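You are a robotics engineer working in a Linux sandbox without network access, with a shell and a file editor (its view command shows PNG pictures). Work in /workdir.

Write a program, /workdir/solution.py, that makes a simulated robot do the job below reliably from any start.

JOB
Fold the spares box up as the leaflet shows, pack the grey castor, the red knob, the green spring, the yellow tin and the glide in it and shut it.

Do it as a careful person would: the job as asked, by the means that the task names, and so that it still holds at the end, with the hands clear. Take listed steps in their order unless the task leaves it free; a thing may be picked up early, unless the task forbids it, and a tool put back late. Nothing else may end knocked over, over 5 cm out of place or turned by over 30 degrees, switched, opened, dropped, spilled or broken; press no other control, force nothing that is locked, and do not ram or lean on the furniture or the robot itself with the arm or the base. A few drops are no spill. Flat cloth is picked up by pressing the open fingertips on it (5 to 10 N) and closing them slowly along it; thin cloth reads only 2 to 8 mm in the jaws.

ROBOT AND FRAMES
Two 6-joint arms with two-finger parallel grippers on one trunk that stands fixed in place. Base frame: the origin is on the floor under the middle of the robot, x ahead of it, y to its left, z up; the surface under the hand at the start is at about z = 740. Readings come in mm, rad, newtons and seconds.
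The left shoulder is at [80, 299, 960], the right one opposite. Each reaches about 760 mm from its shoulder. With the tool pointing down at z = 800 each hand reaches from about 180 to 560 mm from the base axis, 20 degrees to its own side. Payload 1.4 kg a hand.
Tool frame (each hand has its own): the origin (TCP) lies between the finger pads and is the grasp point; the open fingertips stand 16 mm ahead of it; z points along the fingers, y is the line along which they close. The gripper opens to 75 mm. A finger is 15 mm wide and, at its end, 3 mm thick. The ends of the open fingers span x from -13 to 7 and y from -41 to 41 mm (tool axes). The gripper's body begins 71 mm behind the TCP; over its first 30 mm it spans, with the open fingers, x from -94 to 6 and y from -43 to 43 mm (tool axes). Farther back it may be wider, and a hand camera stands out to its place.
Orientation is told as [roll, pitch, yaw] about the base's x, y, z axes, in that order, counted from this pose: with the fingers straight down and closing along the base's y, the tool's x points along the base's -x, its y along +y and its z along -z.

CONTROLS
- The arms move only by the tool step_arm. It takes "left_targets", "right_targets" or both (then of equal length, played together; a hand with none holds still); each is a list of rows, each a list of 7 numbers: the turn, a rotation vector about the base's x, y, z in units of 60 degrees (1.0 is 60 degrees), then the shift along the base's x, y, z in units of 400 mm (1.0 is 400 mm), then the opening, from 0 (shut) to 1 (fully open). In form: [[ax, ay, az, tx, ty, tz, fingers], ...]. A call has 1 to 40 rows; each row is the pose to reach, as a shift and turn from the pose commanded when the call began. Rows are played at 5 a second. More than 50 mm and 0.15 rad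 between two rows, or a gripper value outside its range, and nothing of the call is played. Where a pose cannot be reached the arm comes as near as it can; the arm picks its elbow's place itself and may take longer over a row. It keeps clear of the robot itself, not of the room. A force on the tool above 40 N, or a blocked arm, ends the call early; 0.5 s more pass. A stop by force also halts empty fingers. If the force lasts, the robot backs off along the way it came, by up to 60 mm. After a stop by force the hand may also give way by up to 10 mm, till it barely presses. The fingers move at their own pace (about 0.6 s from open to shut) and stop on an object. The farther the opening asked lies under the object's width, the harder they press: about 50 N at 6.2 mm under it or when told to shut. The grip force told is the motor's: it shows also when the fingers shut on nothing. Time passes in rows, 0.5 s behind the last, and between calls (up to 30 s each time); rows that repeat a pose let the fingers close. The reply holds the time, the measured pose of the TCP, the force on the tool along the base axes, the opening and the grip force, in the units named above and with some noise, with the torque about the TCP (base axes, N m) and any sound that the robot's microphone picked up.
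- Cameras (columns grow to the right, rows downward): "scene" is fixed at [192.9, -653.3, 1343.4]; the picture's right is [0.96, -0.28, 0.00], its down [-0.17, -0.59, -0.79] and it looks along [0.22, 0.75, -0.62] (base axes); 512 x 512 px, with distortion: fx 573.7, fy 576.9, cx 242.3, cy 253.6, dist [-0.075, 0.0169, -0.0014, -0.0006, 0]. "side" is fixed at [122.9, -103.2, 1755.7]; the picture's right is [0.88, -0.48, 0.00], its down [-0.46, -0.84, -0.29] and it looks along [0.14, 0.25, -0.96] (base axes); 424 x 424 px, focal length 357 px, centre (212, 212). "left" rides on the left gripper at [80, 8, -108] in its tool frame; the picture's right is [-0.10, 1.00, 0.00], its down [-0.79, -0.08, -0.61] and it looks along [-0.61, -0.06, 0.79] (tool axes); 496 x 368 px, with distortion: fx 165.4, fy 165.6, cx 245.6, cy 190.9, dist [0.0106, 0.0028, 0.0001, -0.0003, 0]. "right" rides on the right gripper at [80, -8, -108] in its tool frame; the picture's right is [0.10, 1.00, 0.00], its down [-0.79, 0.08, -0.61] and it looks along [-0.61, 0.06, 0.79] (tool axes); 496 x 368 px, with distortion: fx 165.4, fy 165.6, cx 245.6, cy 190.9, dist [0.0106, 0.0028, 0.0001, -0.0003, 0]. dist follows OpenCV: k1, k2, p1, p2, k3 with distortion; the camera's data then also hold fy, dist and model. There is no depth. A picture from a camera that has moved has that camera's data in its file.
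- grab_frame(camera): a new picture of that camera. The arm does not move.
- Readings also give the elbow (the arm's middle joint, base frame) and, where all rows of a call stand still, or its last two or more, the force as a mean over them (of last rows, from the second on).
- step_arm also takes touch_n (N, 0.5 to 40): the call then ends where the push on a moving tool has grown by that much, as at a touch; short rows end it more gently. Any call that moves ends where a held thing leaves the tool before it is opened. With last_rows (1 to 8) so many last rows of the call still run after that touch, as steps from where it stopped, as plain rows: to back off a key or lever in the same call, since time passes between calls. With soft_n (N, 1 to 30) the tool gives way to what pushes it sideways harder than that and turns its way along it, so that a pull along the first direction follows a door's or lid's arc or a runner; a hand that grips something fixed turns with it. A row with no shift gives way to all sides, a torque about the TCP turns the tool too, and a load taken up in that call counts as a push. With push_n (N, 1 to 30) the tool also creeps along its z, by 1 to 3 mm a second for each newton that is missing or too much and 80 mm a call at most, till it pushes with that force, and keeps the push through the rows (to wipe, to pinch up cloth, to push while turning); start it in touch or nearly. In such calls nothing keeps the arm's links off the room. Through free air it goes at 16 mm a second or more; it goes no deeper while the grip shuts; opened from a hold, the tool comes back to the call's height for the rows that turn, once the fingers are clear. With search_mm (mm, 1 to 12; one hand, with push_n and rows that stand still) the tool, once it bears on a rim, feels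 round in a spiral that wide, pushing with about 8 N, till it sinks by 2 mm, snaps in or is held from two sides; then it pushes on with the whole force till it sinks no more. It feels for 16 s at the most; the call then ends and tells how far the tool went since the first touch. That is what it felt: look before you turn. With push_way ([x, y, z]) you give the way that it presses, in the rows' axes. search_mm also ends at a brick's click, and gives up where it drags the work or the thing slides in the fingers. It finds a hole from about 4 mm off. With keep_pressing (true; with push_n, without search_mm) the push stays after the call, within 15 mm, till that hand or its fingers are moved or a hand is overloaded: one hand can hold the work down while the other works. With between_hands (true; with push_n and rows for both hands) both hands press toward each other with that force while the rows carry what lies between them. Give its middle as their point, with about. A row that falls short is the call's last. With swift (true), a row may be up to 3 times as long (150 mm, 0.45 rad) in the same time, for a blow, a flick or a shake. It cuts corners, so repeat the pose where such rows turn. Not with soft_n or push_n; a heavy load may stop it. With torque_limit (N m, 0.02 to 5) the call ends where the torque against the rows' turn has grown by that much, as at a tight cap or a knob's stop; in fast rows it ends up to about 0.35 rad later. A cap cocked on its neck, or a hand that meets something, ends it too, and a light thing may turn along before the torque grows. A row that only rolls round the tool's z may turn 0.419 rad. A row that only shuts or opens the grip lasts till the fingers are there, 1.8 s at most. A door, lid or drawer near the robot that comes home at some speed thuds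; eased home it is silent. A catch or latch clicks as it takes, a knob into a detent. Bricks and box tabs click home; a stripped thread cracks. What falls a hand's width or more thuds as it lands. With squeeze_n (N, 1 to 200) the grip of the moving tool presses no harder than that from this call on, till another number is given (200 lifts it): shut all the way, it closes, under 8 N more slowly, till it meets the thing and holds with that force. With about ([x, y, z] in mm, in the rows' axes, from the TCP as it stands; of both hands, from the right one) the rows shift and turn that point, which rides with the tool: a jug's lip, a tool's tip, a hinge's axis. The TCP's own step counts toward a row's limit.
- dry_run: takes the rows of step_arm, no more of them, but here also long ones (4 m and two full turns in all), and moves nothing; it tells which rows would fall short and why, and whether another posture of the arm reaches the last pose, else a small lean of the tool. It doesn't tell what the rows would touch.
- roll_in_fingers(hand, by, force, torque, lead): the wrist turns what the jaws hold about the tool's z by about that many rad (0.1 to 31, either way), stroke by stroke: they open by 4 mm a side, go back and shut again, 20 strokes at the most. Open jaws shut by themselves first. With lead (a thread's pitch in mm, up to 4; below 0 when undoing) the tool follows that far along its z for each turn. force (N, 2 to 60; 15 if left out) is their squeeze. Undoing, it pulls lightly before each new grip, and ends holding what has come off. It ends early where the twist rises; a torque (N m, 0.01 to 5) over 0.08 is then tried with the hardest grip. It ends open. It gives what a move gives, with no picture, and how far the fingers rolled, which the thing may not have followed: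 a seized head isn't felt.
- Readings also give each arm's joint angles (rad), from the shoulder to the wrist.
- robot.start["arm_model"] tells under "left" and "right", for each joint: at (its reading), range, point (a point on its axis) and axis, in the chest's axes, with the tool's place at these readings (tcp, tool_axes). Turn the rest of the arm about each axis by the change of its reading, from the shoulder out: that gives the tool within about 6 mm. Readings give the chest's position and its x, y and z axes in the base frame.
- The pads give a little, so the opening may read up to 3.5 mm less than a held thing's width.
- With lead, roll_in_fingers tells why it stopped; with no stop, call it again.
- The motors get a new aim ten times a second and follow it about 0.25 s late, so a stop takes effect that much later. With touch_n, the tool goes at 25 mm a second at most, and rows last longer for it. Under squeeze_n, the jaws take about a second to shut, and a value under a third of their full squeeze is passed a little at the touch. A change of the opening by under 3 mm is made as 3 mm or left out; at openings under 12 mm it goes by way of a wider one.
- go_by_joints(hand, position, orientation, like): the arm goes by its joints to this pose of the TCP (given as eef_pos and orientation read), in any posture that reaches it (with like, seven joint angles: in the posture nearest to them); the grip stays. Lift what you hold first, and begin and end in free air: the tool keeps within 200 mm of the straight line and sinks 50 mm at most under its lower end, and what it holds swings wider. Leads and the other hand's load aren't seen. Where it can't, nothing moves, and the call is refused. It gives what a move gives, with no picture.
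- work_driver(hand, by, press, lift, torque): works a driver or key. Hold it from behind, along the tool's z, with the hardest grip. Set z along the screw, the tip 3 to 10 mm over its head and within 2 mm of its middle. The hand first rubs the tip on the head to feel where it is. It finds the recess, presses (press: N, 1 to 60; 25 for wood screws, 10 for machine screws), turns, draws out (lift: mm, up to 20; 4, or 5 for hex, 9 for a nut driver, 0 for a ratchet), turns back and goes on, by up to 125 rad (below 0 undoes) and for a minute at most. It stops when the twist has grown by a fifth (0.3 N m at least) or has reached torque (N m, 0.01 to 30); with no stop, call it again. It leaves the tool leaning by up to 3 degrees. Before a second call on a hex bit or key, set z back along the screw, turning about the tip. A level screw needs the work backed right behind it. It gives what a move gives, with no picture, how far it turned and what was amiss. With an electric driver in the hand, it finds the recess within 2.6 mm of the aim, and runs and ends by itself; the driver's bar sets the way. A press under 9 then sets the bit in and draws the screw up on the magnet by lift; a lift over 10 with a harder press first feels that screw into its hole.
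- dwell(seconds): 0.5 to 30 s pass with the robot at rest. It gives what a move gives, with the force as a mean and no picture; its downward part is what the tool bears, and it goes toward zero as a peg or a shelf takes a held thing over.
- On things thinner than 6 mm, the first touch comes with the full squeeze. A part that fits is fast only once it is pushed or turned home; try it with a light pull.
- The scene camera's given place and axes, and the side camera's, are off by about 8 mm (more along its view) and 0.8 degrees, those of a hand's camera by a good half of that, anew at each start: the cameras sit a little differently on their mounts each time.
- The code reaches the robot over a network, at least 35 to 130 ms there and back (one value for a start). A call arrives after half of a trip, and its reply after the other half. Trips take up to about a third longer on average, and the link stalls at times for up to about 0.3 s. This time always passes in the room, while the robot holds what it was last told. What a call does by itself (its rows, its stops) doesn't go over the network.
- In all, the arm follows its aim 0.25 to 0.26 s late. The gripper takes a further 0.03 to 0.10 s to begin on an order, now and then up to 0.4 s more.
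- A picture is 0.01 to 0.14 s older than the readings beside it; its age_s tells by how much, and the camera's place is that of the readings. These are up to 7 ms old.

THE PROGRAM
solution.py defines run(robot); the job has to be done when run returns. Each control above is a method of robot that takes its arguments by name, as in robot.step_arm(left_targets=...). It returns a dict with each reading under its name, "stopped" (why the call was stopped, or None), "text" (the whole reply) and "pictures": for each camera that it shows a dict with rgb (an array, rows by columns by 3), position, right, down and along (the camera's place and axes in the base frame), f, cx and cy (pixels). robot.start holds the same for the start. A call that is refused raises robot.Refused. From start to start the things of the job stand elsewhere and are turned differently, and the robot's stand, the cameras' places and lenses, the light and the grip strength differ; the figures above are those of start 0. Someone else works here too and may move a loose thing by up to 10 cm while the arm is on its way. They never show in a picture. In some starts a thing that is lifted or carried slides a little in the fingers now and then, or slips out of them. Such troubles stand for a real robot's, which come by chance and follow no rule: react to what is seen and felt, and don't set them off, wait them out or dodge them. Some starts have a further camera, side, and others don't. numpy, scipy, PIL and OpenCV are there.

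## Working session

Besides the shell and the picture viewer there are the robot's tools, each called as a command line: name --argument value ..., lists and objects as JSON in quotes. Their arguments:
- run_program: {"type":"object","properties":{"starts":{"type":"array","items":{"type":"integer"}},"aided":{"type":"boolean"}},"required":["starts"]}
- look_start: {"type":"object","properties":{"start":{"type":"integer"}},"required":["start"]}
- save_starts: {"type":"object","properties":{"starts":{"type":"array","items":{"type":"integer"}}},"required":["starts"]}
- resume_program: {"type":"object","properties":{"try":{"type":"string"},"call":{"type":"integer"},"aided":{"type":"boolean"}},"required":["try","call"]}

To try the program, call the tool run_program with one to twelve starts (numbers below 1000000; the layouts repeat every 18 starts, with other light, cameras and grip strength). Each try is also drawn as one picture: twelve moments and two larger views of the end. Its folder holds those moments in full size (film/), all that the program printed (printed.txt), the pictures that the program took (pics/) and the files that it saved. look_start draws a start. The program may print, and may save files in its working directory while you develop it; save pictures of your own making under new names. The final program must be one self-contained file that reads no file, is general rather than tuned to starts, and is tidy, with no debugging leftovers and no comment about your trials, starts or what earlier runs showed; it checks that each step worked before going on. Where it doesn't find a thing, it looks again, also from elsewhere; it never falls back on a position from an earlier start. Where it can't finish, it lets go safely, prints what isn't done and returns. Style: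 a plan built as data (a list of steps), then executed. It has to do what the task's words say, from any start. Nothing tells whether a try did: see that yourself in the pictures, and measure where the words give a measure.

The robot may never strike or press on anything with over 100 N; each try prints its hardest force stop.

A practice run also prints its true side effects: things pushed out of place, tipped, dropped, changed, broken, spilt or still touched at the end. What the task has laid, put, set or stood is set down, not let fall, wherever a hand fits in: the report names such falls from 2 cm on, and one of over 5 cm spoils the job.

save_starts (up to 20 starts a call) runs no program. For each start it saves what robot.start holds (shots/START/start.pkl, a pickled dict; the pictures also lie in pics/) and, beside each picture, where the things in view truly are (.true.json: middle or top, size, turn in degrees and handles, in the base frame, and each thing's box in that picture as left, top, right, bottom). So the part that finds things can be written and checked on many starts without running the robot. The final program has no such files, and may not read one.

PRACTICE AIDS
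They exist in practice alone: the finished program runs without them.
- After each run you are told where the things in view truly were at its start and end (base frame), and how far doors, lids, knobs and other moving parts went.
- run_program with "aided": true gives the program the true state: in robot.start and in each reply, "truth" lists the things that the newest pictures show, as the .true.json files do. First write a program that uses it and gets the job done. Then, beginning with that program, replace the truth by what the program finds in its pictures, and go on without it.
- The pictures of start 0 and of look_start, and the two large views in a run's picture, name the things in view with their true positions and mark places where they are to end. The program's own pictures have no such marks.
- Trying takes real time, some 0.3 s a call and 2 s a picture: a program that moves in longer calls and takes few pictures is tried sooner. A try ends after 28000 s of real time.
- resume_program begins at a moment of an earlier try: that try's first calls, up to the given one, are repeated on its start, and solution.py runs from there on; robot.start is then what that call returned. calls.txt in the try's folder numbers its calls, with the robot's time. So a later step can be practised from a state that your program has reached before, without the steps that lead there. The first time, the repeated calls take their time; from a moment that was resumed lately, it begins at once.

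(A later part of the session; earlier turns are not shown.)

```bash
cd /workdir && cat src/h_job.py; cat tmp/ed.py tmp/L.sh tmp/offall.py
```

```text
from g_lid import *
# ---------------------------------------------------------------- the job


def guesses(angles):
    return [dict(zip(angles, row)) for row in grid(*angles.values())]


class Job(Lidder):
    """The steps of the plan. Each does the next thing that its goal still needs and says whether the goal is met."""

    clicks = 0
    doubts = ()
    surveyed = False

    def named(self, name):
        """The model's name of a panel on the far or near side."""
        far, near = ('right', 'left') if np.cos(self.belief.x[2]) > 0 else ('left', 'right')
        return name.replace('far', far).replace('near', near)

    def angle(self, name):
        return self.belief.folds()[name]

    def check(self):
        self.inspect(self.doubts)

    def find_things(self):
        self.survey()
        self.surveyed = True
        return True

    def stand_up(self, name, over, least):
        """Fold a flap so far over that it springs back to at least this angle."""
        name = self.named(name)
        if self.angle(name) >= least:
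            return True

        def strokes(job):
            cost = job.choose(job.cracking(name))[0] if job.angle(name) < 7 else 0
            job.belief.expect_folds({name: max(job.angle(name), 14)}, 1)
            return cost if cost == np.inf else cost / 2 + job.choose(job.folding_over(name, over), job.holding_for(name))[0]

        self.make_room(strokes, 2.6)
        ears = [ear for ear in CREASES if PANELS[ear].parent == name and ear.endswith('ear')]
        self.doubts = [guesses({name: range(0, 125, 5)}), *[guesses({ear: range(-45, 1, 5)}) for ear in ears]]
        if self.angle(name) < 7:
            self.crack(name)
        else:
            self.fold_over(name, min(max(over, self.angle(name) + 78), 172))
        self.check()
        return self.angle(name) >= least

    def loosen_front(self):
        """Tip the front's free edge off the table while there is room for that."""
        self.make_room(lambda job: job.choose(job.cracking('inner'))[0], 1.5)
        self.doubts = [[{'top': a, 'inner': a * 0.6} for a in range(0, 20, 2)]]
        self.crack('inner')
        self.check()
        return self.angle('top') + self.angle('inner') / 2 > 4

    def ear_turn(self, name):
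        """The cost of turning an ear in, in one go or two, and how far to turn it first."""
        rest, hold = self.angle(name), self.holding_anywhere()
        best = self.choose(self.turning_ear(name, 162), hold)[0] - 0.5, 162
        for first in (90, 130, 55) if best[0] > 1.8 and rest < 15 else ():
            cost = self.choose(self.turning_ear(name, first), hold)[0]
            if cost < best[0]:
                self.belief.x[Belief.FOLDS[CREASES.index(name)]] = rest_after(first)
                best = min(best, (max(cost, self.choose(self.turning_ear(name, 162), hold)[0]), first))
                self.belief.x[Belief.FOLDS[CREASES.index(name)]] = rest
        return best

    def turn_in(self, name):
        name = self.named(name)
        self.make_room(lambda job: job.ear_turn(name)[0], 2.4)
        self.doubts = [guesses({name: range(-45, 70, 8)})]
        self.turn_ear(name, self.ear_turn(name)[1])
        self.doubts = ()
        self.check()
        return self.angle(name) > 80

    def build_front(self):
        if self.angle('front') < 80 or self.angle('top') + self.angle('inner') < 150:
            self.make_room(lambda job: job.choose(job.rolling_front(), job.holding_base())[0], 2.4)
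            self.doubts = [guesses({'front': range(0, 91, 15), 'top': (8, 25, 45), 'inner': (6, 25, 45)})]
            self.roll_front()
            self.check()
            return False
        for along in (0, -50, 50):
            if self.clicks < 2:
                self.press_tabs(along)
        self.check()
        return self.clicks > 0 and self.angle('front') > 80

    def stand_back(self):
        self.doubts = [guesses({'back': range(0, 70, 5), 'lid': (0, 6, 12)})]
        if self.angle('back') < 10:
            self.make_room(lambda job: job.choose(job.lifting_lid(), job.tray_hold())[0], 3)
            self.lift_lid()
        else:
            self.raise_back()
        self.check()
        return self.angle('back') > 35

    def put_in(self, name, slot):
        self.doubts = ()
        if not self.in_box(name):
            self.pack(name, slot)
        elif name not in self.packed:
            self.packed.append(name)
        return True

    def close_up(self):
        self.doubts = [guesses({'back': range(35, 91, 8), 'lid': range(0, 81, 10), 'flap': (30, 45, 60)})]
        self.shut_lid()
        self.check()
        return self.angle('back') + self.angle('lid') > 168

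    def let_go(self):
        """Set down what is carried, take the hands off the work and draw them back."""
        for arm in self.arms:
            arm.rows = []
            if arm.load and arm.width > 4:
                self.travel(arm, shift(0, 0, 60) @ arm.load.pose).go(arm.load.pose, step=8).wait(2)
                self.play()
            arm.load, arm.bulk = None, 0.0
            arm.go(arm.pose()).wait(3, min(arm.width + 20, OPEN) if arm.width > 1 else 0)
        self.play(squeeze_n=UNLIMITED)
        for arm in 2 * sorted(self.arms, key=lambda arm: -arm.plan[2, 3]):
            try:
                self.back_off(arm)
            except Trouble as trouble:
                print(f'backing off: {trouble}')
        for arm in sorted(self.arms, key=lambda arm: arm.side * arm.plan[1, 3]):
            self.park(arm)

    def back_off(self, arm):
        """A short move, upwards if it can, that gains most room from the work and the other arm."""
        ways = grid((-30, 0, 30), (-30, 0, 30), (0, 20, 45))
        q = arm.joints(rigid(p=ways * np.linspace(0.25, 1, 4)[:, None, None]) @ arm.plan)
        room = np.array([self.clearances(arm, each, arm.width) for each in q])
        cost = np.exp(-np.clip(room, -4, 3)).sum((0, 2)) + np.linalg.norm(ways - 20 * UP, axis=1) / 200
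        arm.go(rigid(p=ways[cost.argmin()]) @ arm.plan, step=10)
        self.play()

    def recover(self):
        """After a trouble: hands off, and a fresh look at the box and the spares."""
        self.let_go()
        if self.surveyed:
            self.belief.loosen(6)
            self.check()
        if self.surveyed and self.handling:
            lenses = self.views(self.FIRST_VIEWS)
            self.fit(lenses)
            self.seek([name for name in self.spares if name not in self.packed], lenses)
            self.handling = False


@dataclass
class Step:
    what: str
    action: callable
    arguments: tuple = ()


PLAN = [Step('find the blank and the spares', Job.find_things),
        Step('fold the far side wall up', Job.stand_up, ('far side', 152, 84)),
        Step('fold the near side wall up', Job.stand_up, ('near side', 152, 84)),
        Step('lift the edge of the front', Job.loosen_front),
        *[Step(f'turn the {ear} ear in', Job.turn_in, (ear + ' ear',)) for ear in ('far front', 'far back', 'near front', 'near back')],
        Step('raise the front and roll the inner wall in till its tabs click', Job.build_front),
        Step('fold the far wing up', Job.stand_up, ('far wing', 168, 87)),
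        Step('fold the near wing up', Job.stand_up, ('near wing', 168, 87)),
        Step('fold the flap up', Job.stand_up, ('flap', 108, 48)),
        Step('raise the back wall', Job.stand_back),
        *[Step(f'pack the {name}', Job.put_in, (name, slot)) for name, slot in (
            ('grey castor', (-33, 28, 120)), ('red knob', (0, -28, 0)), ('green spring', (55, -28, 0)),
            ('yellow tin', (37, 34, 0)), ('glide', (-55, -27, 0)))],
        Step('shut the lid', Job.close_up)]


def perform(job, step, tries=7):
    """Work at a step until its goal is met; says whether it was."""
    for _ in range(tries):
        try:
            if step.action(job, *step.arguments):
                return True
        except Trouble as trouble:
            print(f'{step.what}: {trouble}')
            try:
                job.recover()
            except Trouble as again:
                print(f'looking again: {again}')
    return False


def run(robot):
    job = Job(robot)
    for number, step in enumerate(PLAN):
        if not perform(job, step):
            print('Not done: ' + '; '.join(step.what for step in PLAN[number:]))
            break
    try:
        job.let_go()
    except Trouble as trouble:
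        print(f'drawing back: {trouble}')
def sub(p,*pairs):
    p='/workdir/src/'+p if '/' not in p else '/workdir/'+p
    s=open(p).read()
    for a,b in zip(pairs[::2],pairs[1::2]):
        assert a in s,(p,a)
        s=s.replace(a,b)
    open(p,'w').write(s)
def between(p,a,b,new):
    p='/workdir/src/'+p if '/' not in p else '/workdir/'+p
    s=open(p).read();i=s.index(a);j=s.index(b,i) if b else len(s)
    open(p,'w').write(s[:i]+new+s[j:])
#!/bin/bash
# L.sh RUN [from-pattern]
for d in /workdir/runs/$1*; do echo "## $(basename $d)"; sed -n "/${2:-= 1 }/,\$p" $d/log.txt | sed "s/'//g;s/  */ /g;s/\[ /[/g;s/\.\]/]/g;s/\. / /g;s/fit True/fit/;s/ d \[-\?0[.0-9]* -\?0[.0-9]* -\?0[.0-9]*\]//" | cut -c1-${3:-170}; done
import sys; sys.path.insert(0,'/workdir/dev')
from harness import *
W=pickle.load(open('/workdir/tmp/worlds.pkl','rb'))
class O(Dev):
    rows=0;echo='only'
    def play(s,**k):
        s.rows+=max(len(a.rows) for a in s.arms)+2.5;s.now=s.rows/5
        for a in s.arms:
            a.rows=[];a.aim=a.last_row;a.width=max(a.opening,2);a.told=chain(a.side,a.aim_joints(a.q,a.push*0,a.at))[2]
        return 'click click'
    def look(s,arm): s.rows+=5
    def picture(s,arm): return None
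    def fit(s,l): return True
    def note(s,*a): pass
    def save(s): pass
    def place_leaflet(s): pass
    def sight(s,*a): return 0
    def check_load(s,*a): pass
    def inspect(s,g=()):
        n=len(s.views([((np.clip(s.belief.x[0] + 10, 310, 400), 170, 965), -25, 2)]))
        if n<2: s.log('VIEWS',n)
    def recover(s): s.let_go()
    def drive(s,arm,holder,path,angles,lead=0): s.follow(arm,path[::12]+path[-1:],holder);s.play();return angles[-1]
    def crack(s,n): super().crack(n);s.belief.expect_folds({'top':8,'inner':5} if n=='inner' else {n:14},1)
    def fold_over(s,n,a):
        super().fold_over(n,a)
        if n.endswith('side'): s.belief.expect_folds({n:90,n[:-4]+'front ear':-22,n[:-4]+'back ear':-22},1)
        if n.endswith('wing'): s.belief.expect_folds({n:96},1)
    def shut_lid(s): super().shut_lid();s.belief.expect_folds({'back':88,'lid':93,'flap':85},1)
    def survey(s):
        w=s.world;s.spares=make_spares();s.belief.x[:3]=w['box'];s.obstacles=[moved(LEAFLET,w['leaflet'])]
        for n in s.spares: s.spares[n].pose=w['spares'][n]
        o=apply(s.belief.box(),edge_points(panel_frames({})));s.first_edge,s.middle=o[:,0].min(),o[:,1].mean()
        s.log('views',len(s.views(s.FIRST_VIEWS)),len(s.views(s.CLOSE_VIEWS)),len(s.views(s.MORE_VIEWS)))
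if __name__=='__main__':
    for i in sys.argv[1].split(','):
        J=O(Fake());J.world=W[int(i)];t=time.time();print('#####',i);J.work(tries=3,last=int(sys.argv[2]) if len(sys.argv)>2 else 99);print('cpu',round(time.time()-t))
```

```bash
cd /workdir && ls runs | tail -30; ls runs/061_start0 | head -80; bash tmp/L.sh 061 '= 3 ' 190 | grep -v -E '^[0-9]+ (view|fit \[[0-9]+\] \[(0.[89]|1))' | head -120
```

```text
052_start4
053_start4
054_start4
055_start4
056_start4
057_start0
057_start1
057_start2
057_start3
057_start4
057_start5
057_start6
057_start7
057_start8
058_start10
058_start11
058_start12
058_start13
058_start14
058_start15
058_start16
058_start17
058_start6
058_start9
059_start0
059_start4
059_start8
060_start0
060_start4
061_start0
calls.txt
film
film.png
log.txt
pics
printed.txt
solution.py
state216.pkl
state235.pkl
state255.pkl
state291.pkl
state327.pkl
state402.pkl
v218.jpg
v222.jpg
v230.jpg
v233.jpg
v237.jpg
v241.jpg
v250.jpg
v253.jpg
v257.jpg
v261.jpg
v268.jpg
v271.jpg
v275.jpg
v279.jpg
v286.jpg
v289.jpg
v293.jpg
v297.jpg
v304.jpg
v307.jpg
v311.jpg
v315.jpg
v322.jpg
v325.jpg
v329.jpg
v333.jpg
v340.jpg
v343.jpg
v348.jpg
v352.jpg
v359.jpg
v362.jpg
v367.jpg
v371.jpg
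v378.jpg
v381.jpg
v386.jpg
v390.jpg
v397.jpg
v400.jpg
## 061_start0
```

```bash
cd /workdir && ls dev tmp | head -150; cat solution.py
```

```text
dev:
__pycache__
core.py
exp1.py
exp2.py
harness.py
kin.py
lib.py
ops.py
shape.py
vis.py

tmp:
L.sh
a.png
a.txt
an.py
b.txt
beads.py
cal1.py
cal2.py
cal3.py
cal4.py
cal5.py
cal6.py
cal7.py
cal8.py
cal9.py
col.py
crop.py
dbg.py
dry.py
ed.py
end.py
fits.pkl
fuse.py
g.py
geo.py
kin0.py
leaf.png
leaf.py
m.jpg
m.py
m0.png
m1.png
m2.png
map.log
map.pkl
map.py
mont.py
mos.png
o3.txt
o4.txt
off1.py
off2.py
off3.py
offall.py
ortho.py
prof
r1.py
r2.py
r3.py
r4.py
r5.py
r6.py
rect.py
sv.py
sv0.pkl
sv1.pkl
sv10.pkl
sv11.pkl
sv12.pkl
sv13.pkl
sv14.pkl
sv15.pkl
sv16.pkl
sv17.pkl
sv2.pkl
sv3.pkl
sv4.pkl
sv5.pkl
sv6.pkl
sv7.pkl
sv8.pkl
sv9.pkl
t1.py
t2.py
t3.py
tape.py
top.py
top2.py
truth.py
worlds.pkl
import sys; sys.path.insert(0,'/workdir/dev')
from harness import *
Dev.place_leaflet=lambda s:0
@brief
def run(robot):
    J=Dev.resume(robot,'060_start0',216);J.surveyed=True
    J.work(tries=4)
```

```bash
cd /workdir && bash tmp/L.sh 061 '= 4 ' 190 | grep -v -E '^[0-9]+ (view|fit \[[0-9]+\] \[(0.[89]|1))' | head -120; tail -3 runs/061_start0/calls.txt | cut -c1-200
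```

```text
## 061_start0
216 ===== 4 turn the far front ear in t=553
216 room 1 386,-2,-7:0.8 2s
216 choose turning_ear 1.29 right [41 -1 0] [0 40 45 0 -28] 2.7s
219 hold [-6 43 8] plan [0 40 6] w0.0 [0 0 -11] F [2 -2 -15] 
223 ear [104 -111 33] plan [104 -114 33] w2.2 [0 0 0] F [0 -1 -2] 
225 ear [77 -40 34] plan [84 -34 33] w2.9 [2 1 0] F [-2 1 0] 
233 fit [230, 233] [1.00, 0.95] d [-1.5 0.7 -0.7]
233 B 384 -1 -7.6 Lbe=-33 Lfe=-32 Lside=86 Rbe=-11 Rfe=93 Rside=87 inner=4 top=6
235 T 385 4 -7.0 Lfe=-33 Lside=86 Rfe=86 Rside=86 top=11
235 ===== 5 turn the far back ear in t=613
235 room 1 384,-1,-8:1.3 2s
235 choose turning_ear 1.79 left [36 -1 0] [-50 -40 -45 0 28] 1.6s
238 hold [-55 -45 7] plan [-50 -40 6] w0.0 [0 0 -11] F [1 6 -16] 
242 ear [103 106 33] plan [103 109 33] w2.2 [0 0 0] F [3 -1 -1] 
244 ear [63 62 34] plan [85 39 33] w4.6 [2 -1 0] F [-1 -4 -2] 
253 fit [250, 253] [0.84, 0.99] d [-4.2 2.8 4.9]
253 B 380 2 -2.7 Lbe=-33 Lfe=-32 Lside=86 Rbe=93 Rfe=93 Rside=87 inner=4 top=6
255 T 380 7 -2.0 Lbe=-33 Rbe=78 Rside=83
255 ===== 6 turn the near front ear in t=680
255 room 1 380,2,-3:1.7 17s
255 choose turning_ear 0.75 right [41 -1 0] [0 0 -45 0 -28] 3.5s
258 hold [-5 3 7] plan [0 0 5] w0.0 [0 0 -11] F [2 -3 -15] 
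262 ear [-119 -109 33] plan [-118 -108 33] w2.2 [0 0 0] F [0 -2 -4] 
263 ear [-63 -98 34] plan [-63 -97 33] w2.1 [1 1 0] F [0 0 2] 
271 fit [268, 271] [1.00, 0.83]
271 B 379 2 -2.5 Lbe=-33 Lfe=22 Lside=86 Rbe=93 Rfe=92 Rside=86 inner=4 top=6
273 T 380 7 -2.0 Lfe=21 Lside=86 Rbe=78 Rfe=86 Rside=83 top=11
273 room 1 379,2,-2:1.2 3s
273 choose turning_ear 1.72 right [41 1 0] [0 105 0 0 -28] 3.7s
276 hold [-7 107 6] plan [0 105 4] w0.0 [0 0 -11] F [0 -2 -15] 
279 fit [279] [0.59] d [-0.1 0 -0 ]
280 ear [-83 -112 32] plan [-82 -111 33] w2.1 [0 0 0] F [1 1 -2] 
281 ear [-85 -34 31] plan [-84 -34 33] w2.1 [-2 1 0] F [-3 -3 0] 
289 fit [286, 289] [0.84, 0.99] d [-0.5 0.6 -0 ]
289 B 379 2 -2.5 Lbe=-33 Lfe=93 Lside=86 Rbe=93 Rfe=91 Rside=86 inner=4 top=6
291 T 379 7 -2.0 Lbe=-33 Lside=86 Rbe=78
291 ===== 7 turn the near back ear in t=819
291 room 1 379,2,-3:1.7 10s
291 choose turning_ear 0.75 left [41 -1 0] [0 0 45 0 28] 3.3s
294 hold [-5 -3 6] plan [0 0 5] w0.0 [0 0 -11] F [-2 1 -16] 
298 ear [-120 109 32] plan [-119 108 33] w2.2 [0 0 0] F [0 1 -3] 
299 ear [-63 98 32] plan [-63 97 33] w2.1 [1 -1 0] F [-1 -1 1] 
307 fit [304, 307] [0.84, 0.99] d [-0.2 0.3 0 ]
307 B 379 2 -2.5 Lbe=23 Lfe=93 Lside=86 Rbe=93 Rfe=91 Rside=86 inner=4 top=7
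309 T 379 7 -2.0 Lbe=22 Lside=87 Rbe=78
309 room 1 379,2,-2:1.2 1s
309 choose turning_ear 1.7 left [41 1 0] [0 -105 0 0 28] 1.4s
312 hold [-7 -108 5] plan [0 -105 4] w0.0 [0 0 -11] F [1 2 -14] 
316 ear [-82 110 32] plan [-80 111 33] w2.1 [0 0 0] F [1 0 -1] 
317 ear [-85 36 31] plan [-84 34 33] w2.1 [-2 -1 0] F [-4 1 0] 
325 fit [322, 325] [0.99, 0.84]
325 B 378 2 -2.5 Lbe=93 Lfe=93 Lside=86 Rbe=93 Rfe=91 Rside=86 inner=5 top=6
327 T 378 7 -2.0 Lbe=91 Lfe=91 Lside=87 Rbe=78 Rfe=86 Rside=83 top=11
327 ===== 8 raise the front and roll the inner wall in till its tabs click t=941
327 room 1 378,2,-2:1.2 2s
327 choose rolling_front 1.21 right [0 1 0] [-25 15 45 0 -28] 2.3s
330 hold [-29 18 8] plan [-25 15 6] w0.0 [0 0 -11] F [6 -4 -18] 
333 fit [333] [0.60] d [0.3 0.2 0 ]
335 rolled [-1 -69 25] plan [0 -73 10] w19.4 [0 0 -2] F [5 4 -9] 
343 fit [340, 343] [0.99, 0.81] d [3 -0.4 -0.4]
343 B 381 1 -2.8 Lbe=93 Lfe=93 Lside=86 Rbe=93 Rfe=90 Rside=86 front=46 inner=43 top=45
345 T 382 6 -2.0 inner=31 Lbe=91 Lfe=90 Lside=87 Rbe=76
345 room 1 381,1,-3:1.2 4s
345 choose rolling_front 1.21 right [0 1 0] [-25 15 45 0 -28] 3.6s
345 route left None 0.4s
349 hold [-31 18 8] plan [-25 15 6] w0.0 [0 0 -11] F [6 -3 -18] 
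352 fit [352] [0.77] d [0.1 -0.1 -0 ]
354 rolled [-4 -100 33] plan [0 -73 10] w10.4 [0 0 -2] F [2 5 -16] 
362 fit [359, 362] [0.96, 0.81] d [1.5 -0.5 -0.1]
362 B 383 1 -2.9 Lbe=93 Lfe=93 Lside=86 Rbe=92 Rfe=89 Rside=86 front=19 inner=46 top=47
364 T 383 6 -2.0 inner=31 Lbe=91 Lfe=90 Lside=87 Rbe=75
364 room 1 383,1,-3:1.2 3s
364 choose rolling_front 1.21 right [0 1 0] [-25 15 45 0 -28] 3.7s
364 route left None 0.4s
368 hold [-29 19 8] plan [-25 15 6] w0.0 [0 0 -11] F [6 -3 -18] 
371 fit [371] [0.79] d [0.4 -0.1 -0 ]
373 rolled [-4 -77 14] plan [0 -73 10] w0.0 [0 0 -2] F [2 3 -3] 
381 fit [378, 381] [0.95, 0.85] d [2 -0.8 -0.3]
381 B 385 -1 -3.3 Lbe=93 Lfe=93 Lside=86 Rbe=92 Rfe=88 Rside=86 front=29 inner=49 top=48
383 T 386 5 -3.0 inner=31 Lbe=91 Lfe=92 Lside=85 Rbe=74
383 room 1 385,-1,-3:1.2 3s
383 choose rolling_front 1.22 right [0 1 0] [-25 15 45 0 -28] 3.2s
383 route left None 0.4s
387 hold [-29 21 8] plan [-25 15 6] w0.0 [0 0 -11] F [4 -3 -20] 
390 fit [390] [0.78] d [-0.2 -0.3 0 ]
392 rolled [-3 -76 13] plan [0 -73 10] w0.0 [0 0 -2] F [0 0 -4] 
400 fit [397, 400] [0.92, 0.78] d [1.8 0.4 -0.2]
400 B 387 -1 -3.5 Lbe=93 Lfe=93 Lside=86 Rbe=91 Rfe=88 Rside=86 front=43 inner=44 top=44
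402 T 387 4 -3.0 inner=31 Lbe=91 Lfe=92 Lside=85 Rbe=72
402 FAILED
410 END 387 4 -3.0 front=24 inner=31 Lbe=91 top=70
408 1206.0 s step_arm
409 1207.0 s step_arm
410 1207.1 s grab_frame
```

View /workdir/runs/061_start0/film.png

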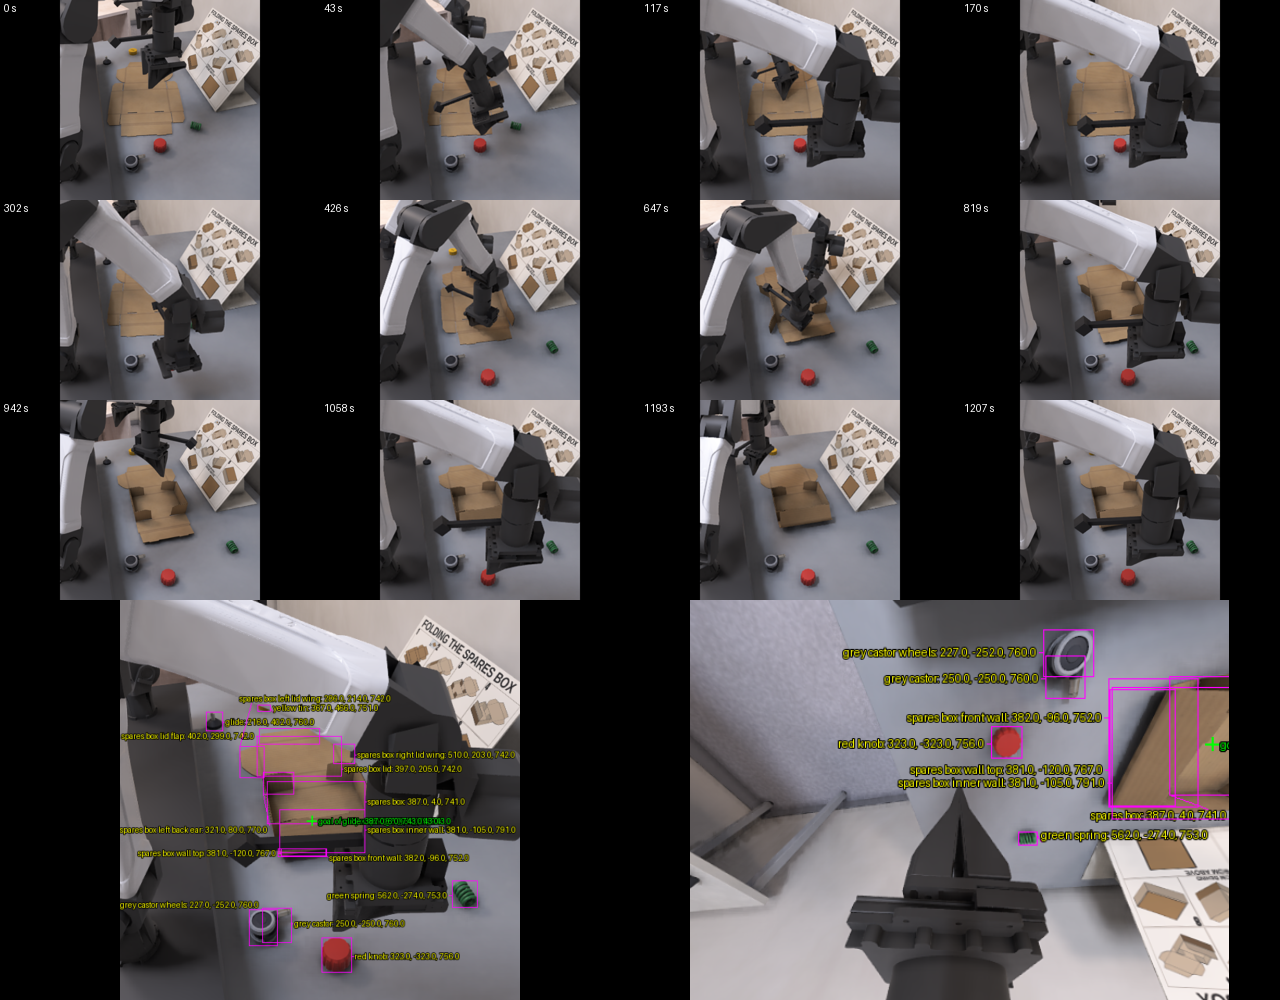

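```bash
cd /workdir && grep -l "roll_front\|def front" runs/*/solution.py dev/*.py | head -20; for r in 040 041 042 043 044 045 046 047 048 049 050 051 052 053 054 055 056; do d=$(ls -d runs/${r}_* | head -1); echo "$d: $(grep -c . $d/log.txt 2>/dev/null) $(grep -m1 -E 'rolled|click' $d/log.txt 2>/dev/null | cut -c1-150)"; done
```

```text
runs/040_start4:  
runs/041_start4:  
runs/042_start4:  
runs/043_start4:  
runs/044_start4:  
runs/045_start4:  
runs/046_start4:  
runs/047_start4:  
runs/048_start4:  
runs/049_start4:  
runs/050_start4:  
runs/051_start4:  
runs/052_start4:  
runs/053_start4:  
runs/054_start4:  
runs/055_start4:  
runs/056_start4:  
```

```bash
cd /workdir && grep -l -i "click" runs/*/printed.txt | head; grep -n "^def \|^class \|    def " dev/ops.py; for f in $(grep -l -i "click" runs/*/printed.txt | head -3); do echo "== $f"; cut -c1-170 $f | head -50; done
```

```text
runs/039_start4/printed.txt
runs/061_start0/printed.txt
3:def flap_frame(name,along):
9:def crack(B,a,name,along,flip,lean=0,Pz=30,top=28,log=print):
11:    def put(th,g,z=0,down=0,inward=0,lift=0,ask=None,**kw):
15:    def info(s): log(s,apply(inverse(F),a.tip((0,-flip*a.width/2,16))),a.width,M.T@a.force,B.true(a.name))
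23:def hold(B,a,X,Y,R,P=28,z=3):
25:def lift(a,h=70): a.to(a.plan).to(rigid(np.eye(3),[0,0,h])@a.plan)
== runs/039_start4/printed.txt
227 !! None ['heard: click, click']
: 0.0
right_grip_force: 39.9
right_joint angles: [0.459, 0.852, 0.0, 1.304, 1.063, 1.58, 0.38]
right_elbow: [256.0, -203.0, 1133.8]
right joints allow a turn about the tool's z of: [1.571, -2.443]
chest position: [-0.2, -0.1, 959.9]
chest axes: [[1.0, 0.0, 0.0003], [0.0, 1.0, -0.0001], [-0.0003, 0.0001, 1.0]]
heard: click, click
229 pressed [ 24.8 -75.9  59.6] plan [ 30. -73.  56.] w 0.0 F [ 2.1  2.1 18.6] 381.0 -32.0 741.0 2.0 0 front=90 inner=98 Lbe=87 Lfe=90 Lside=89 Rbe=70 Rfe=90 Rside=89 wal
230 choose 0.0 ('left', array([217.,   1.,   0.]), None) 0.2s
235 [] [ 66 218   9] [-1  1  0] w75 F [ 5 -1 -2] [0 0 0] 381 -32 741 2 0 Lbe=87 Rbe=70 Rside=89 wall top=82
237 [] [ 65 218   6] [-2  1  3] w74 F [  5   0 -22] [  0   0 -19] 381 -32 741 2 0 Lbe=87 Rbe=70 Rside=89
239 [] [ 72 218   4] [5 1 1] w57 F [ -5   1 -21] [ -4   0 -19] 380 -33 742 2 0 Lbe=87 Rbe=70 Rwing=7 Rside=89 wall top=82
241 [] [ 71 218   4] [4 1 1] w57 F [ -6   1 -21] [ -7   0 -18] 380 -33 742 2 0 Lbe=87 Rbe=70 Rwing=17 Rside=89 wall top=82
243 [] [ 72 218   3] [5 1 0] w56 F [ -6   0 -21] [ -8   0 -18] 380 -33 742 2 0 Lbe=87 Rbe=70 Rwing=27 Rside=89 wall top=82
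245 [] [ 72 218   3] [5 1 0] w55 F [ -5   1 -20] [ -8   0 -18] 380 -33 742 2 0 Lbe=87 Rbe=70 Rwing=8 Rside=89 wall top=82
247 [] [ 80 217   7] [13  0  4] w74 F [  0   0 -13] [  0   0 -15] 380 -33 742 2 0 Lbe=87 Rbe=70 Rwing=8 Rside=89 wall top=82
249 [] [ 69 217   4] [2 0 1] w75 F [ 6 -3 -2] [0 0 0] 380 -33 742 3 0 Lbe=87 Rbe=70 Rwing=8 Rside=89 wall top=82
251 [] [ 67 218  64] [0 1 1] w75 F [ 2 -1  2] [0 0 0] 380 -33 742 3 0 Lbe=87 Rbe=70 Rwing=8 Rside=89 wall top=82
254 cracked 380.0 -33.0 742.0 3.0 0 Lbe=87 Rbe=70 Rwing=8 Rside=89 wall top=82
254 saved t 403.4
254 choose 1.85 ('left', array([207.2, -60. ,   0. ,   0. ]), array([-60., 142., 135.,   0.,   0.])) 1.1s
258 [] [-65 140   6] [-5 -2  3] w0 F [  0  -2 -16] [  0   0 -11] 380 -33 742 3 0 Lbe=87 Lside=89 Rbe=70 Rwing=8 Rside=89
263 [12] [150 205   9] [-2 -2  1] w0 F [-3  1  0] [0 0 0] H [-62 141   7] [ -1  -1 -21] g34 380 -33 742 3 0 Lbe=87 Lside=89 Rbe=70 Rwing=8 Rside=89
265 [12] [145 206   1] [ 2 -2  0] w0 F [-4  1  1] [-2  0  0] H [-62 141   7] [  3   2 -20] g37 380 -33 742 3 0 Lbe=87 Lside=89 Rbe=70 Rwing=8 Rside=89
267 [35] [141 206   9] [ 5 -1 -7] w0 F [-10   1   0] [-8  0  1] H [-63 142   7] [  2  -5 -20] g43 380 -33 742 3 0 Lbe=87 Lside=89 Rbe=70 Rwing=17 Rside=89
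269 [62] [136 206  21] [15 -1 -9] w0 F [-10   1   2] [-6  0  1] H [-63 142   7] [  4   2 -20] g48 380 -33 742 3 0 Lbe=87 Lside=89 Rbe=70 Rwing=33 Rside=89
271 [28] [144 207  13] [0 0 1] w0 F [ 8 -3 -1] [0 0 0] H [-61 141   7] [ -1  -3 -21] g39 380 -33 742 3 0 Lbe=87 Lside=89 Rbe=70 Rwing=13 Rside=89
273 [36] [141 206  11] [ 5 -1 -2] w0 F [-11   1   1] [-8  0  1] H [-63 142   7] [  3  -5 -19] g43 380 -33 742 3 0 Lbe=87 Lside=89 Rbe=70 Rwing=18 Rside=89
275 [64] [135 206  22] [15 -1 -5] w0 F [-11   0   1] [-6  0  1] H [-63 142   7] [  5   4 -19] g49 380 -33 742 3 0 Lbe=87 Lside=89 Rbe=70 Rwing=35 Rside=89
277 [92] [119 206  38] [20 -2  5] w0 F [-12  -1  -5] [-9  0 -2] H [-63 142   7] [  4   0 -18] g56 380 -33 742 3 0 Lbe=87 Lside=89 Rbe=70 Rwing=64 Rside=89
279 [120] [ 72 206  21] [ -9  -1 -10] w0 F [-2 -1 -3] [-8  0 -7] H [-63 142   7] [  4   2 -20] g47 380 -33 742 3 0 Lbe=87 Lside=89 Rbe=70 Rwing=152 Rside=89
281 [148] [ 57 208  10] [-10   0 -11] w0 F [-6  0 -9] [ -4   0 -11] H [-63 142   7] [  4   1 -20] g41 380 -33 742 3 0 Lbe=87 Lside=89 Rbe=70 Rwing=172 Rside=89
283 over 169 [ -4.1  -0.2 -11.3] [ 57.5 207.6  10.3] plan [ 67.8 207.1  21.2] w 0.0 F [ 5.6 -0.2  8.9] 380.0 -33.0 742.0 3.0 0 Lbe=87 Lfe=90 Lside=89 Rbe=70 Rwing=172 Rsi
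285 [112] [ 72 210  28] [-14   3  -5] w0 F [ 2 -1  0] [-2  0 -2] H [-62 142   7] [  1  -2 -21] g49 380 -33 742 3 0 Lbe=87 Lfe=90 Lside=89 Rbe=70 Rwing=138 Rside=89
287 [80] [116 205  76] [ 0 -2  0] w0 F [ 9 -3  0] [0 0 0] H [-61 141   8] [ -1  -2 -20] g64 380 -33 742 3 0 Lbe=87 Lfe=90 Lside=89 Rbe=70 Rwing=93 Rside=89
288 !! None ['right hand out of reach, approached as far as the arm can: row 8 (row 8: the arm would meet the other arm; short by 15.0 mm and 0.0 rad)']
Traceback (most recent call last):
  File "solution.py", line 9, in run
    J.fold_over(n,a);J.log('folded',J.true('left','right','scene'));J.save()
    ~~~~~~~~~~~^^^^^
  File "/workdir/src/f_fold.py", line 207, in fold_over
    self.end(holder)
    ~~~~~~~~^^^^^^^^
  File "/workdir/src/f_fold.py", line 90, in end
== runs/061_start0/printed.txt
failed at 8 raise the front and roll the inner wall in till its tabs click
```

```bash
cd /workdir && for r in 034 035 036 037 038; do echo "== $r"; cat runs/${r}_*/solution.py | head -12 | cut -c1-160;  grep -E "inner=[0-9]{2}|front=[0-9]{2}" runs/${r}_*/printed.txt | sed 's/  */ /g' | cut -c1-175 | tail -24; done 2>/dev/null | tail -90; head -5 runs/039_start4/printed.txt | cut -c1-250
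```

```text
== 034
import sys; sys.path.insert(0,'/workdir/dev')
from harness import *
def run(robot):
    J=Dev.resume(robot,'032',117);J.belief.expect_folds({'right front ear':-21,'right back ear':-23,'left front ear':-42,'left back ear':-42},3)
    J.crack('inner');J.log('cracked',J.true('left','right','scene'));J.belief.expect_folds({'top':8,'inner':6},4);J.save()
    for n,a in (('right front ear',162),('right back ear',162),('left front ear',70),('left front ear',162),('left back ear',162)):
        try: J.turn_ear(n,a)
        except Trouble as e: print(e);continue
        J.log('ear',J.true('left','right','scene'))
    J.save()
== 035
import sys; sys.path.insert(0,'/workdir/dev')
from harness import *
def run(robot):
    J=TDev.resume(robot,'034',125)
    J.turn_ear('right front ear',162);J.save()
    hold = J.holding((-50, 0, 50), (-165, -105, -40, 0, 40, 105, 165), lambda work: (0, 0))
    arm, moves, holder = J.begin(J.turning_ear('right back ear', 162), hold)
    J.follow(arm,moves[:5]);J.play();J.tracing=True
    J.follow(arm,moves[5:-4])
== 036
import sys; sys.path.insert(0,'/workdir/dev')
from harness import *
def run(robot):
    J=TDev.resume(robot,'035',135);J.tracing=True
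    hold = J.holding((-50, 0, 50), (-165, -105, -40, 0, 40, 105, 165), lambda work: (0, 0))
    h=J.arms[1];mv=hold.moves(h,np.array([0.,-40,-45,0,28]))
    J.travel(h,mv[0].pose,0);J.play();J.follow(h,mv[1:])
    print(h.q.round(2).tolist(),h.aim[:3,3],h.told[:3,3],h.calibration[:6].round(3).tolist())
    for k in range(2):
        h.go(h.pose(),h.push).wait(1);J.play();J.note('anchored',h)
== 037
import sys; sys.path.insert(0,'/workdir/dev')
from harness import *
def run(robot):
    J=TDev.resume(robot,'035',135)
    for n,a in (('right back ear',162),('left front ear',70),('left front ear',162),('left back ear',162)):
        J.turn_ear(n,a)
        J.log('ear',J.true('left','right','scene'))
    J.save()
    hold = J.holding((-50, -25, 0, 25, 50), (15, 35, 55), lambda work: (0, 0))
    arm, moves, holder = J.begin(J.rolling_front(), hold);J.save()
    J.follow(arm,moves[:3]);J.play();J.tracing=True;J.every=2
    J.follow(arm,moves[3:],holder)
201 [30, 12, 10] [ -1 -163 64] [-1 4 -2] w52 F [0 3 2] [0 5 0] H [-6 17 8] [ -1 -3 -20] g168 381 -32 741 2 0 front=23 inner=12 Lbe=87 Lfe=86 Lside=90 Rbe=70 Rside=89 wall top=
203 [54, 12, 10] [ -1 -126 92] [-1 4 -2] w52 F [0 2 3] [0 4 0] H [-6 17 8] [ 1 -3 -20] g138 381 -32 741 2 0 front=50 inner=10 Lbe=87 Lfe=87 Lside=90 Rbe=70 Rside=89 wall top=2
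205 [22, 5, 4] [ -1 -190 42] [-1 -1 -1] w52 F [ 4 2 -1] [0 0 0] H [-7 16 8] [ 2 -2 -22] g191 381 -32 741 2 0 front=21 inner=3 Lbe=87 Lfe=86 Lside=90 Rbe=70 Rside=89 wall top=1
207 [30, 12, 10] [ -2 -165 58] [-2 2 0] w52 F [-3 3 1] [0 5 0] H [-6 17 8] [ 0 -4 -19] g169 381 -32 741 2 0 front=31 inner=7 Lbe=87 Lfe=86 Lside=90 Rbe=70 Rside=89 wall top=17
209 [54, 12, 10] [ -2 -127 85] [-2 3 -1] w52 F [2 3 3] [0 4 0] H [-6 16 8] [ 0 -2 -20] g137 381 -32 741 2 0 front=53 inner=8 Lbe=87 Lfe=87 Lside=89 Rbe=71 Rside=89 wall top=20
211 [78, 12, 10] [ -2 -79 97] [-2 7 0] w52 F [6 6 0] [ 0 4 -1] H [-6 17 8] [ 0 -2 -20] g93 381 -32 741 2 0 front=81 inner=8 Lbe=87 Lfe=89 Lside=89 Rbe=71 Rside=89 wall top=18
213 [90, 30, 15] [ -2 -46 84] [-2 3 -5] w52 F [ 6 5 -3] [ 0 4 -6] H [-6 17 8] [ -1 -2 -20] g58 381 -32 741 2 0 front=90 inner=15 Lbe=87 Lfe=90 Lside=89 Rbe=71 Rfe=90 wall top=
215 [90, 50, 32] [ -2 -37 53] [ -2 -2 -13] w52 F [ 3 2 -5] [ 0 0 -8] H [-7 16 8] [ 0 -1 -20] g39 381 -32 741 2 0 front=90 inner=13 Lbe=87 Lfe=90 Lside=89 Rbe=70 Rfe=90 wall to
217 [90, 90, 25] [ -7 -57 17] [ -7 0 -23] w45 F [-1 -1 -4] [ 0 0 -12] H [-7 15 8] [ 0 -1 -21] g22 381 -32 741 2 0 front=90 inner=38 Lbe=87 Lfe=90 Lside=90 Rbe=69 Rfe=90 wall t
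219 [90, 90, 45] [ -8 -62 6] [ -8 -1 -22] w38 F [ 2 0 -4] [ 0 0 -10] H [-7 15 8] [ 2 -2 -20] g24 381 -32 741 2 0 front=88 inner=50 Lbe=87 Lfe=90 Lside=90 Rbe=69 Rfe=90 wall to
221 [90, 90, 65] [ -8 -67 6] [ -8 -1 -15] w25 F [-2 0 -4] [ 0 0 -7] H [-7 15 8] [ 1 -2 -20] g30 381 -32 741 2 0 front=89 inner=70 Lbe=87 Lfe=90 Lside=90 Rbe=69 Rfe=90 wall top
== 038
import sys; sys.path.insert(0,'/workdir/dev')
from harness import *
def run(robot):
    J=TDev.resume(robot,'037',196);holder,arm=J.arms
    moves=J.rolling_front().moves(arm,np.array([0.,1,0]))
    J.follow(arm,moves[:-15],holder);J.play();J.tracing=True;J.every=2
    J.follow(arm,moves[-15:-3],holder);J.save();J.cam=None
    L=J.picture(arm);im=cv2.resize(((L.image[...,::-1]/255.)**.55*255).astype('u1'),None,fx=3,fy=3,interpolation=cv2.INTER_CUBIC)
    P=apply(inverse(L.pose)@holder.foot(holder.calibration),arm_beads(1,holder.bent_joints()+holder.calibration[:6],0))
    for p,r in zip(P,RADII):
        if p[2]>30: cv2.circle(im,tuple(((L.pixels(p)+.5)*3).astype(int)),int(r/p[2]*L.focal[0]*3),(0,255,0),1)
    cv2.imwrite('beads.png',im)
200 [90, 45, 15] [ 0 -40 81] [0 1 1] w52 F [-1 2 -4] [ 0 1 -4] H [-7 16 8] [ 0 -3 -20] g53 381 -32 741 2 0 front=90 inner=15 Lbe=87 Lfe=90 Lside=89 Rbe=70 Rfe=90 wall top=46
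202 [90, 75, 15] [ -1 -32 53] [-1 1 -5] w52 F [ 0 0 -5] [ 0 -1 -4] H [-8 16 8] [ 2 -2 -21] g37 381 -32 741 2 0 front=90 inner=14 Lbe=87 Lfe=90 Lside=89 Rbe=70 Rfe=90 wall top=
204 [90, 90, 30] [ -1 -57 40] [-1 1 3] w44 F [ 0 0 -6] [ 0 0 -3] H [-7 16 8] [ 2 -2 -20] g31 381 -32 741 2 0 front=90 inner=17 Lbe=87 Lfe=90 Lside=90 Rbe=69 Rfe=90 wall top=97
206 [90, 90, 50] [ 0 -61 34] [0 1 8] w36 F [ 0 -1 -8] [ 0 0 -3] H [-7 16 8] [ 1 -3 -20] g33 381 -32 741 2 0 front=90 inner=30 Lbe=87 Lfe=90 Lside=90 Rbe=69 Rfe=90 wall top=98
208 [90, 90, 70] [ 0 -67 26] [0 0 7] w23 F [ 0 -1 -7] [ 0 0 -3] H [-7 16 8] [ 1 -1 -21] g37 381 -32 741 2 0 front=90 inner=57 Lbe=87 Lfe=90 Lside=90 Rbe=69 Rfe=90 wall top=98
210 [90, 90, 90] [ 1 -68 14] [1 5 4] w21 F [-2 -1 -5] [ 0 0 -2] H [-7 16 8] [ 1 -2 -20] g43 381 -32 741 2 0 front=89 inner=73 Lbe=87 Lfe=90 Lside=90 Rbe=69 Rfe=90 wall top=90
214 shut [ 0.1 -73. 14.2] plan [ -0. -73.7 10.4] w 8.7 F [2.5 0.1 5.1] 381.0 -32.0 741.0 2.0 0 front=90 inner=104 Lbe=87 Lfe=90 Lside=89 Rbe=70 Rfe=90 wall top=77
217 down [ 0.5 -73.6 15.2] plan [ -0. -73.7 10.4] w 8.7 F [-2.7 -0.7 14.7] 381.0 -32.0 741.0 2.0 0 front=90 inner=102 Lbe=87 Lfe=90 Lside=90 Rbe=70 Rfe=90 wall top=78
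220 open [ -0.9 -73.6 11. ] plan [ -0. -73.7 10.4] w 29.6 F [-1. -0.9 1.9] 381.0 -32.0 741.0 2.0 0 front=90 inner=100 Lbe=87 Lfe=90 Lside=89 Rbe=70 Rfe=90 wall top=79
225 381.0 -32.0 741.0 2.0 0 front=90 inner=100 Lbe=87 Lfe=90 Lside=89 Rbe=70 Rfe=90 wall top=79
227 !! None ['heard: click, click']
: 0.0
right_grip_force: 39.9
right_joint angles: [0.459, 0.852, 0.0, 1.304, 1.063, 1.58, 0.38]
right_elbow: [256.0, -203.0, 1133.8]
```

```bash
cd /workdir && bash tmp/L.sh 060 '= 1 ' 150 | grep -v -E '^[0-9]+ (view|hold|fit )' | head -130
```

```text
## 060_start0
24 ===== 1 fold the far side wall up t=46
24 room 1 337,45,-12:0.9 4s
24 choose cracking 0.09 left [0 -1 0 47] None 0.7s
28 touch [80 0 5] plan [80 0 3] w74.9 [0 0 -8] F [4 -2 -11] 
35 B 337 46 -12.6 Rside=20
37 T 340 47 -12.0 Rside~=20
37 room 1 337,46,-13:0.9 3s
37 choose folding_over 0.89 right [0 0 0 20] [5 0 45 20 -28] 3.4s
37 route left None 0.5s
51 drive 21 -> 62 of 62 7 calls
62 drive 27 -> 120 of 152 11 calls
71 B 337 45 -12.6 Rside=78
73 T 340 46 -12.0 Rbe=-1 Rfe=-1 Rside=78
73 room 1 337,45,-13:0.9 4s
73 choose folding_over 0.92 right [0 -60 -24 20] [5 0 -90 20 0] 3.2s
91 drive 79 -> 146 of 157 12 calls
100 B 336 45 -12.5 Rbe=-11 Rfe=-10 Rside=87
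102 T 340 46 -12.0 Rbe=-11 Rside=86
102 ===== 2 fold the near side wall up t=249
102 aside red knob
102 plan_carry red knob right [80 5] 35 0.2s
105 sight red knob 1.2 [327 -210]/0 true [332 -204 756]/-76 tilt 0
107 sight red knob 1.2 [327 -211]/0 true [332 -204 756]/-76 tilt 0
109 load 41.9
110 load 41.9
110 choose setting 0.79 right [0 5 48] None 0.1s
112 load 41.9
114 load 41.9
115 aside green spring
115 plan_carry green spring right [180 5] 40 1.1s
117 sight green spring 1.2 [476 -156]/140 true [482 -152 753]/-37 tilt 90
119 sight green spring 0.0 [476 -156]/140 true [482 -152 753]/-37 tilt 90
121 load 27.4
122 load 27.4
122 choose setting 1.13 right [180 5 48] None 0.0s
123 load 27.4
125 load 27.4
126 slide [336 45 -12] [400 -15 -7]
126 choose holding 0.0 right [0 -105 90 0 0] [0 215 0 0 0] 0.6s
139 B 380 -1 -7.2 Rbe=-11 Rfe=-10 Rside=87
141 T 382 3 -7.0 Rbe=-11
141 room 11 336,45,-12:inf 336,45,-12:inf 400,-15,0:3.1** 400,25,7:3.2** 400,-55,-7:3.1** 380,-15,0:6.9** 162s
141 choose cracking 0.58 right [0 1 0 37] None 0.4s
145 touch [-82 0 5] plan [-80 0 3] w74.6 [0 0 -8] F [0 0 -12] 
152 B 381 -0 -7.1 Lside=12 Rbe=-11 Rfe=-10 Rside=87
154 T 383 3 -7.0 Rbe=-11 Rside=85
154 slide [381 0 -7] [400 -15 -7]
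154 choose holding 0.0 right [-35 -105 -45 0 0] [0 215 -90 0 0] 0.7s
167 B 386 -4 -6.8 Lside=12 Rbe=-11 Rfe=-10 Rside=87
169 T 386 1 -6.0 Lside=13 Rbe=-11
169 room 4 381,-0,-7:6.4 381,-0,-7:6.4 400,-15,0:2.9 400,-15,-7:2.8 63s
169 choose folding_over 4.49 left [-61.3 90 0 20 ] [25 30 90 -20 28] 2.5s
180 drive 12 -> 61 of 61 5 calls
193 drive 27 -> 152 of 152 13 calls
201 B 385 -4 -6.9 Lbe=-34 Lfe=-32 Lside=86 Rbe=-11 Rfe=-10 Rside=87
203 T 386 1 -6.0 Lbe=-33 Lside=86 Rbe=-11 Rfe=-11 Rside=85
203 ===== 3 lift the edge of the front t=513
203 room 1 385,-4,-7:0.3 0s
203 choose cracking 0.3 right [-12 -1 0 47] None 0.1s
207 touch [-12 -119 4] plan [-12 -119 3] w74.2 [0 0 -8] F [1 1 -12] 
214 B 386 -2 -6.9 Lbe=-33 Lfe=-32 Lside=86 Rbe=-11 Rfe=-11 Rside=87 inner=3 top=6
216 T 386 4 -6.0 Lbe=-33 Lfe=-33 Lside=86
221 END 386 4 -6.0 Lbe=-33 Lfe=-33 top=11
## 060_start4
24 ===== 1 fold the far side wall up t=47
24 room 1 385,-36,2:2.4 3s
24 choose cracking 0.25 right [0 1 0 47] None 0.4s
28 touch [80 1 6] plan [80 0 3] w74.8 [0 0 -8] F [4 3 -12] 
29 !! stopped in row 18 (right hand): the force on the tool passed its limit at 40 N (the readin (right, array([3, 1, -1]), [0.61, 0.73, 0.0, 2.02, -0
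29 TROUBLE a move was cut short: stopped in row 18 (right hand): the force on the [stand_up:45, crack:66, play:96]
38 B 383 -35 2.1 Rside=19
40 T 377 -37 2.0 Lside~=2 Rside~=22
52 room 1 383,-35,2:2.1 3s
52 choose folding_over 2.14 left [30.6 60 0 -20 ] [-25 0 135 20 0] 3.4s
65 drive 20 -> 60 of 61 7 calls
79 drive 27 -> 137 of 153 14 calls
88 B 383 -35 2.1 Rbe=-2 Rfe=-4 Rside=84
90 T 378 -38 2.0 Rfe=-4 Rside=82
90 room 1 383,-35,2:1.4 3s
90 choose folding_over 1.52 right [0 -60 0 20] [-25 30 -135 20 0] 3.2s
90 route left None 0.5s
106 drive 84 -> 145 of 162 8 calls
114 B 383 -34 2.1 Rbe=-11 Rfe=-12 Rside=88
116 T 378 -38 2.0 Rfe=-12 Rside=87
116 ===== 2 fold the near side wall up t=300
116 aside red knob
116 plan_carry red knob right [60 5] 41 0.2s
118 sight red knob 1.2 [269 -222]/0 true [263 -222 756]/73 tilt 0
120 sight red knob 0.0 [269 -222]/0 true [263 -222 756]/73 tilt 0
122 load 41.1
123 load 41.1
123 choose setting 1.34 right [0 5 0] None 0.0s
124 load 41.1
126 load 41.1
127 slide [382 -34 2] [400 25 7]
127 choose holding 0.0 right [-35 -105 -45 0 0] [0 215 45 0 0] 0.6s
140 B 387 -4 3.1 Rbe=-12 Rfe=-12 Rside=88
142 T 381 -12 3.0 Rbe=-12
142 room 11 383,-34,2:7.7 383,-34,2:7.7* 400,-15,0:3.3* 400,-55,-7:3.2* 380,-15,0:7.1* 400,25,7:3.2* 130s
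142 choose cracking 0.78 left [0 -1 0 37] None 0.4s
145 touch [-84 0 5] plan [-80 0 3] w74.5 [0 0 -8] F [0 -1 -13] 
152 B 384 -4 2.9 Rbe=-12 Rfe=-12 Rside=88
154 T 378 -12 2.0 Lside~=2 Rbe=-12 Rfe=-12 Rside=86
154 slide [384 -4 3] [400 25 7]
154 choose holding 0.0 right [-35 -105 -45 0 0] [0 215 -90 0 0] 0.6s
167 B 387 3 3.1 Rbe=-12 Rfe=-12 Rside=88
169 T 379 -8 2.0 Rbe=-12
169 room 8 384,-4,3:6.8 384,-4,3:6.8 400,-15,0:3.3 400,25,0:3.2* 400,-55,0:3.2 400,25,7:3.2 92s
169 choose cracking 0.77 left [0 -1 0 37] None 0.3s
172 touch [-84 0 6] plan [-80 0 3] w74.8 [0 0 -8] F [0 -1 -14] 
179 B 384 3 3.0 Rbe=-12 Rfe=-12 Rside=88
181 T 377 -8 2.0 Lside~=2 Rbe=-12 Rfe=-12 Rside=86
181 slide [384 3 3] [400 25 7]
181 choose holding 0.0 right [-35 -105 -45 0 0] [0 215 -90 0 0] 0.7s
194 B 386 5 3.2 Rbe=-12 Rfe=-12 Rside=88
196 T 377 -8 2.0 Rbe=-12
196 room 9 384,3,3:6.9 384,3,3:6.9 400,-15,0:3.3 400,-55,0:3.3 400,25,7:3.2 400,25,-7:3.3* 95s
196 choose cracking 0.76 left [0 -1 0 37] None 0.4s
199 touch [-84 1 6] plan [-80 0 3] w74.8 [0 0 -8] F [-2 2 -12] 
206 B 385 5 3.1 Lside=16 Rbe=-12 Rfe=-12 Rside=88
208 T 377 -8 2.0 Lside=16 Rfe=-12 Rside=86
208 slide [385 5 3] [400 -15 0]
208 choose holding 0.0 right [-35 -105 -45 0 0] [0 215 -90 0 0] 0.7s
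221 B 387 4 3.0 Lside=16 Rbe=-12 Rfe=-12 Rside=88
223 T 377 -8 2.0 Lside=16 Rbe=-12 Rside=86
223 room 6 385,5,3:6.6 385,5,3:6.6 400,-15,0:3.0 400,-15,7:3.0 400,-15,-7:3.0 400,25,0:2.9* 88s
223 choose folding_over 6.72 left [-30.6 90 12 -20 ] [55 -62 -90 -20 28] 2.5s
234 drive 16 -> 61 of 61 5 calls
239 !! None [left hand out of reach, approached as far as the arm can: row 2 (row 2: the arm would meet the other arm; short by 3.0 mm and 0.0 rad)]
```

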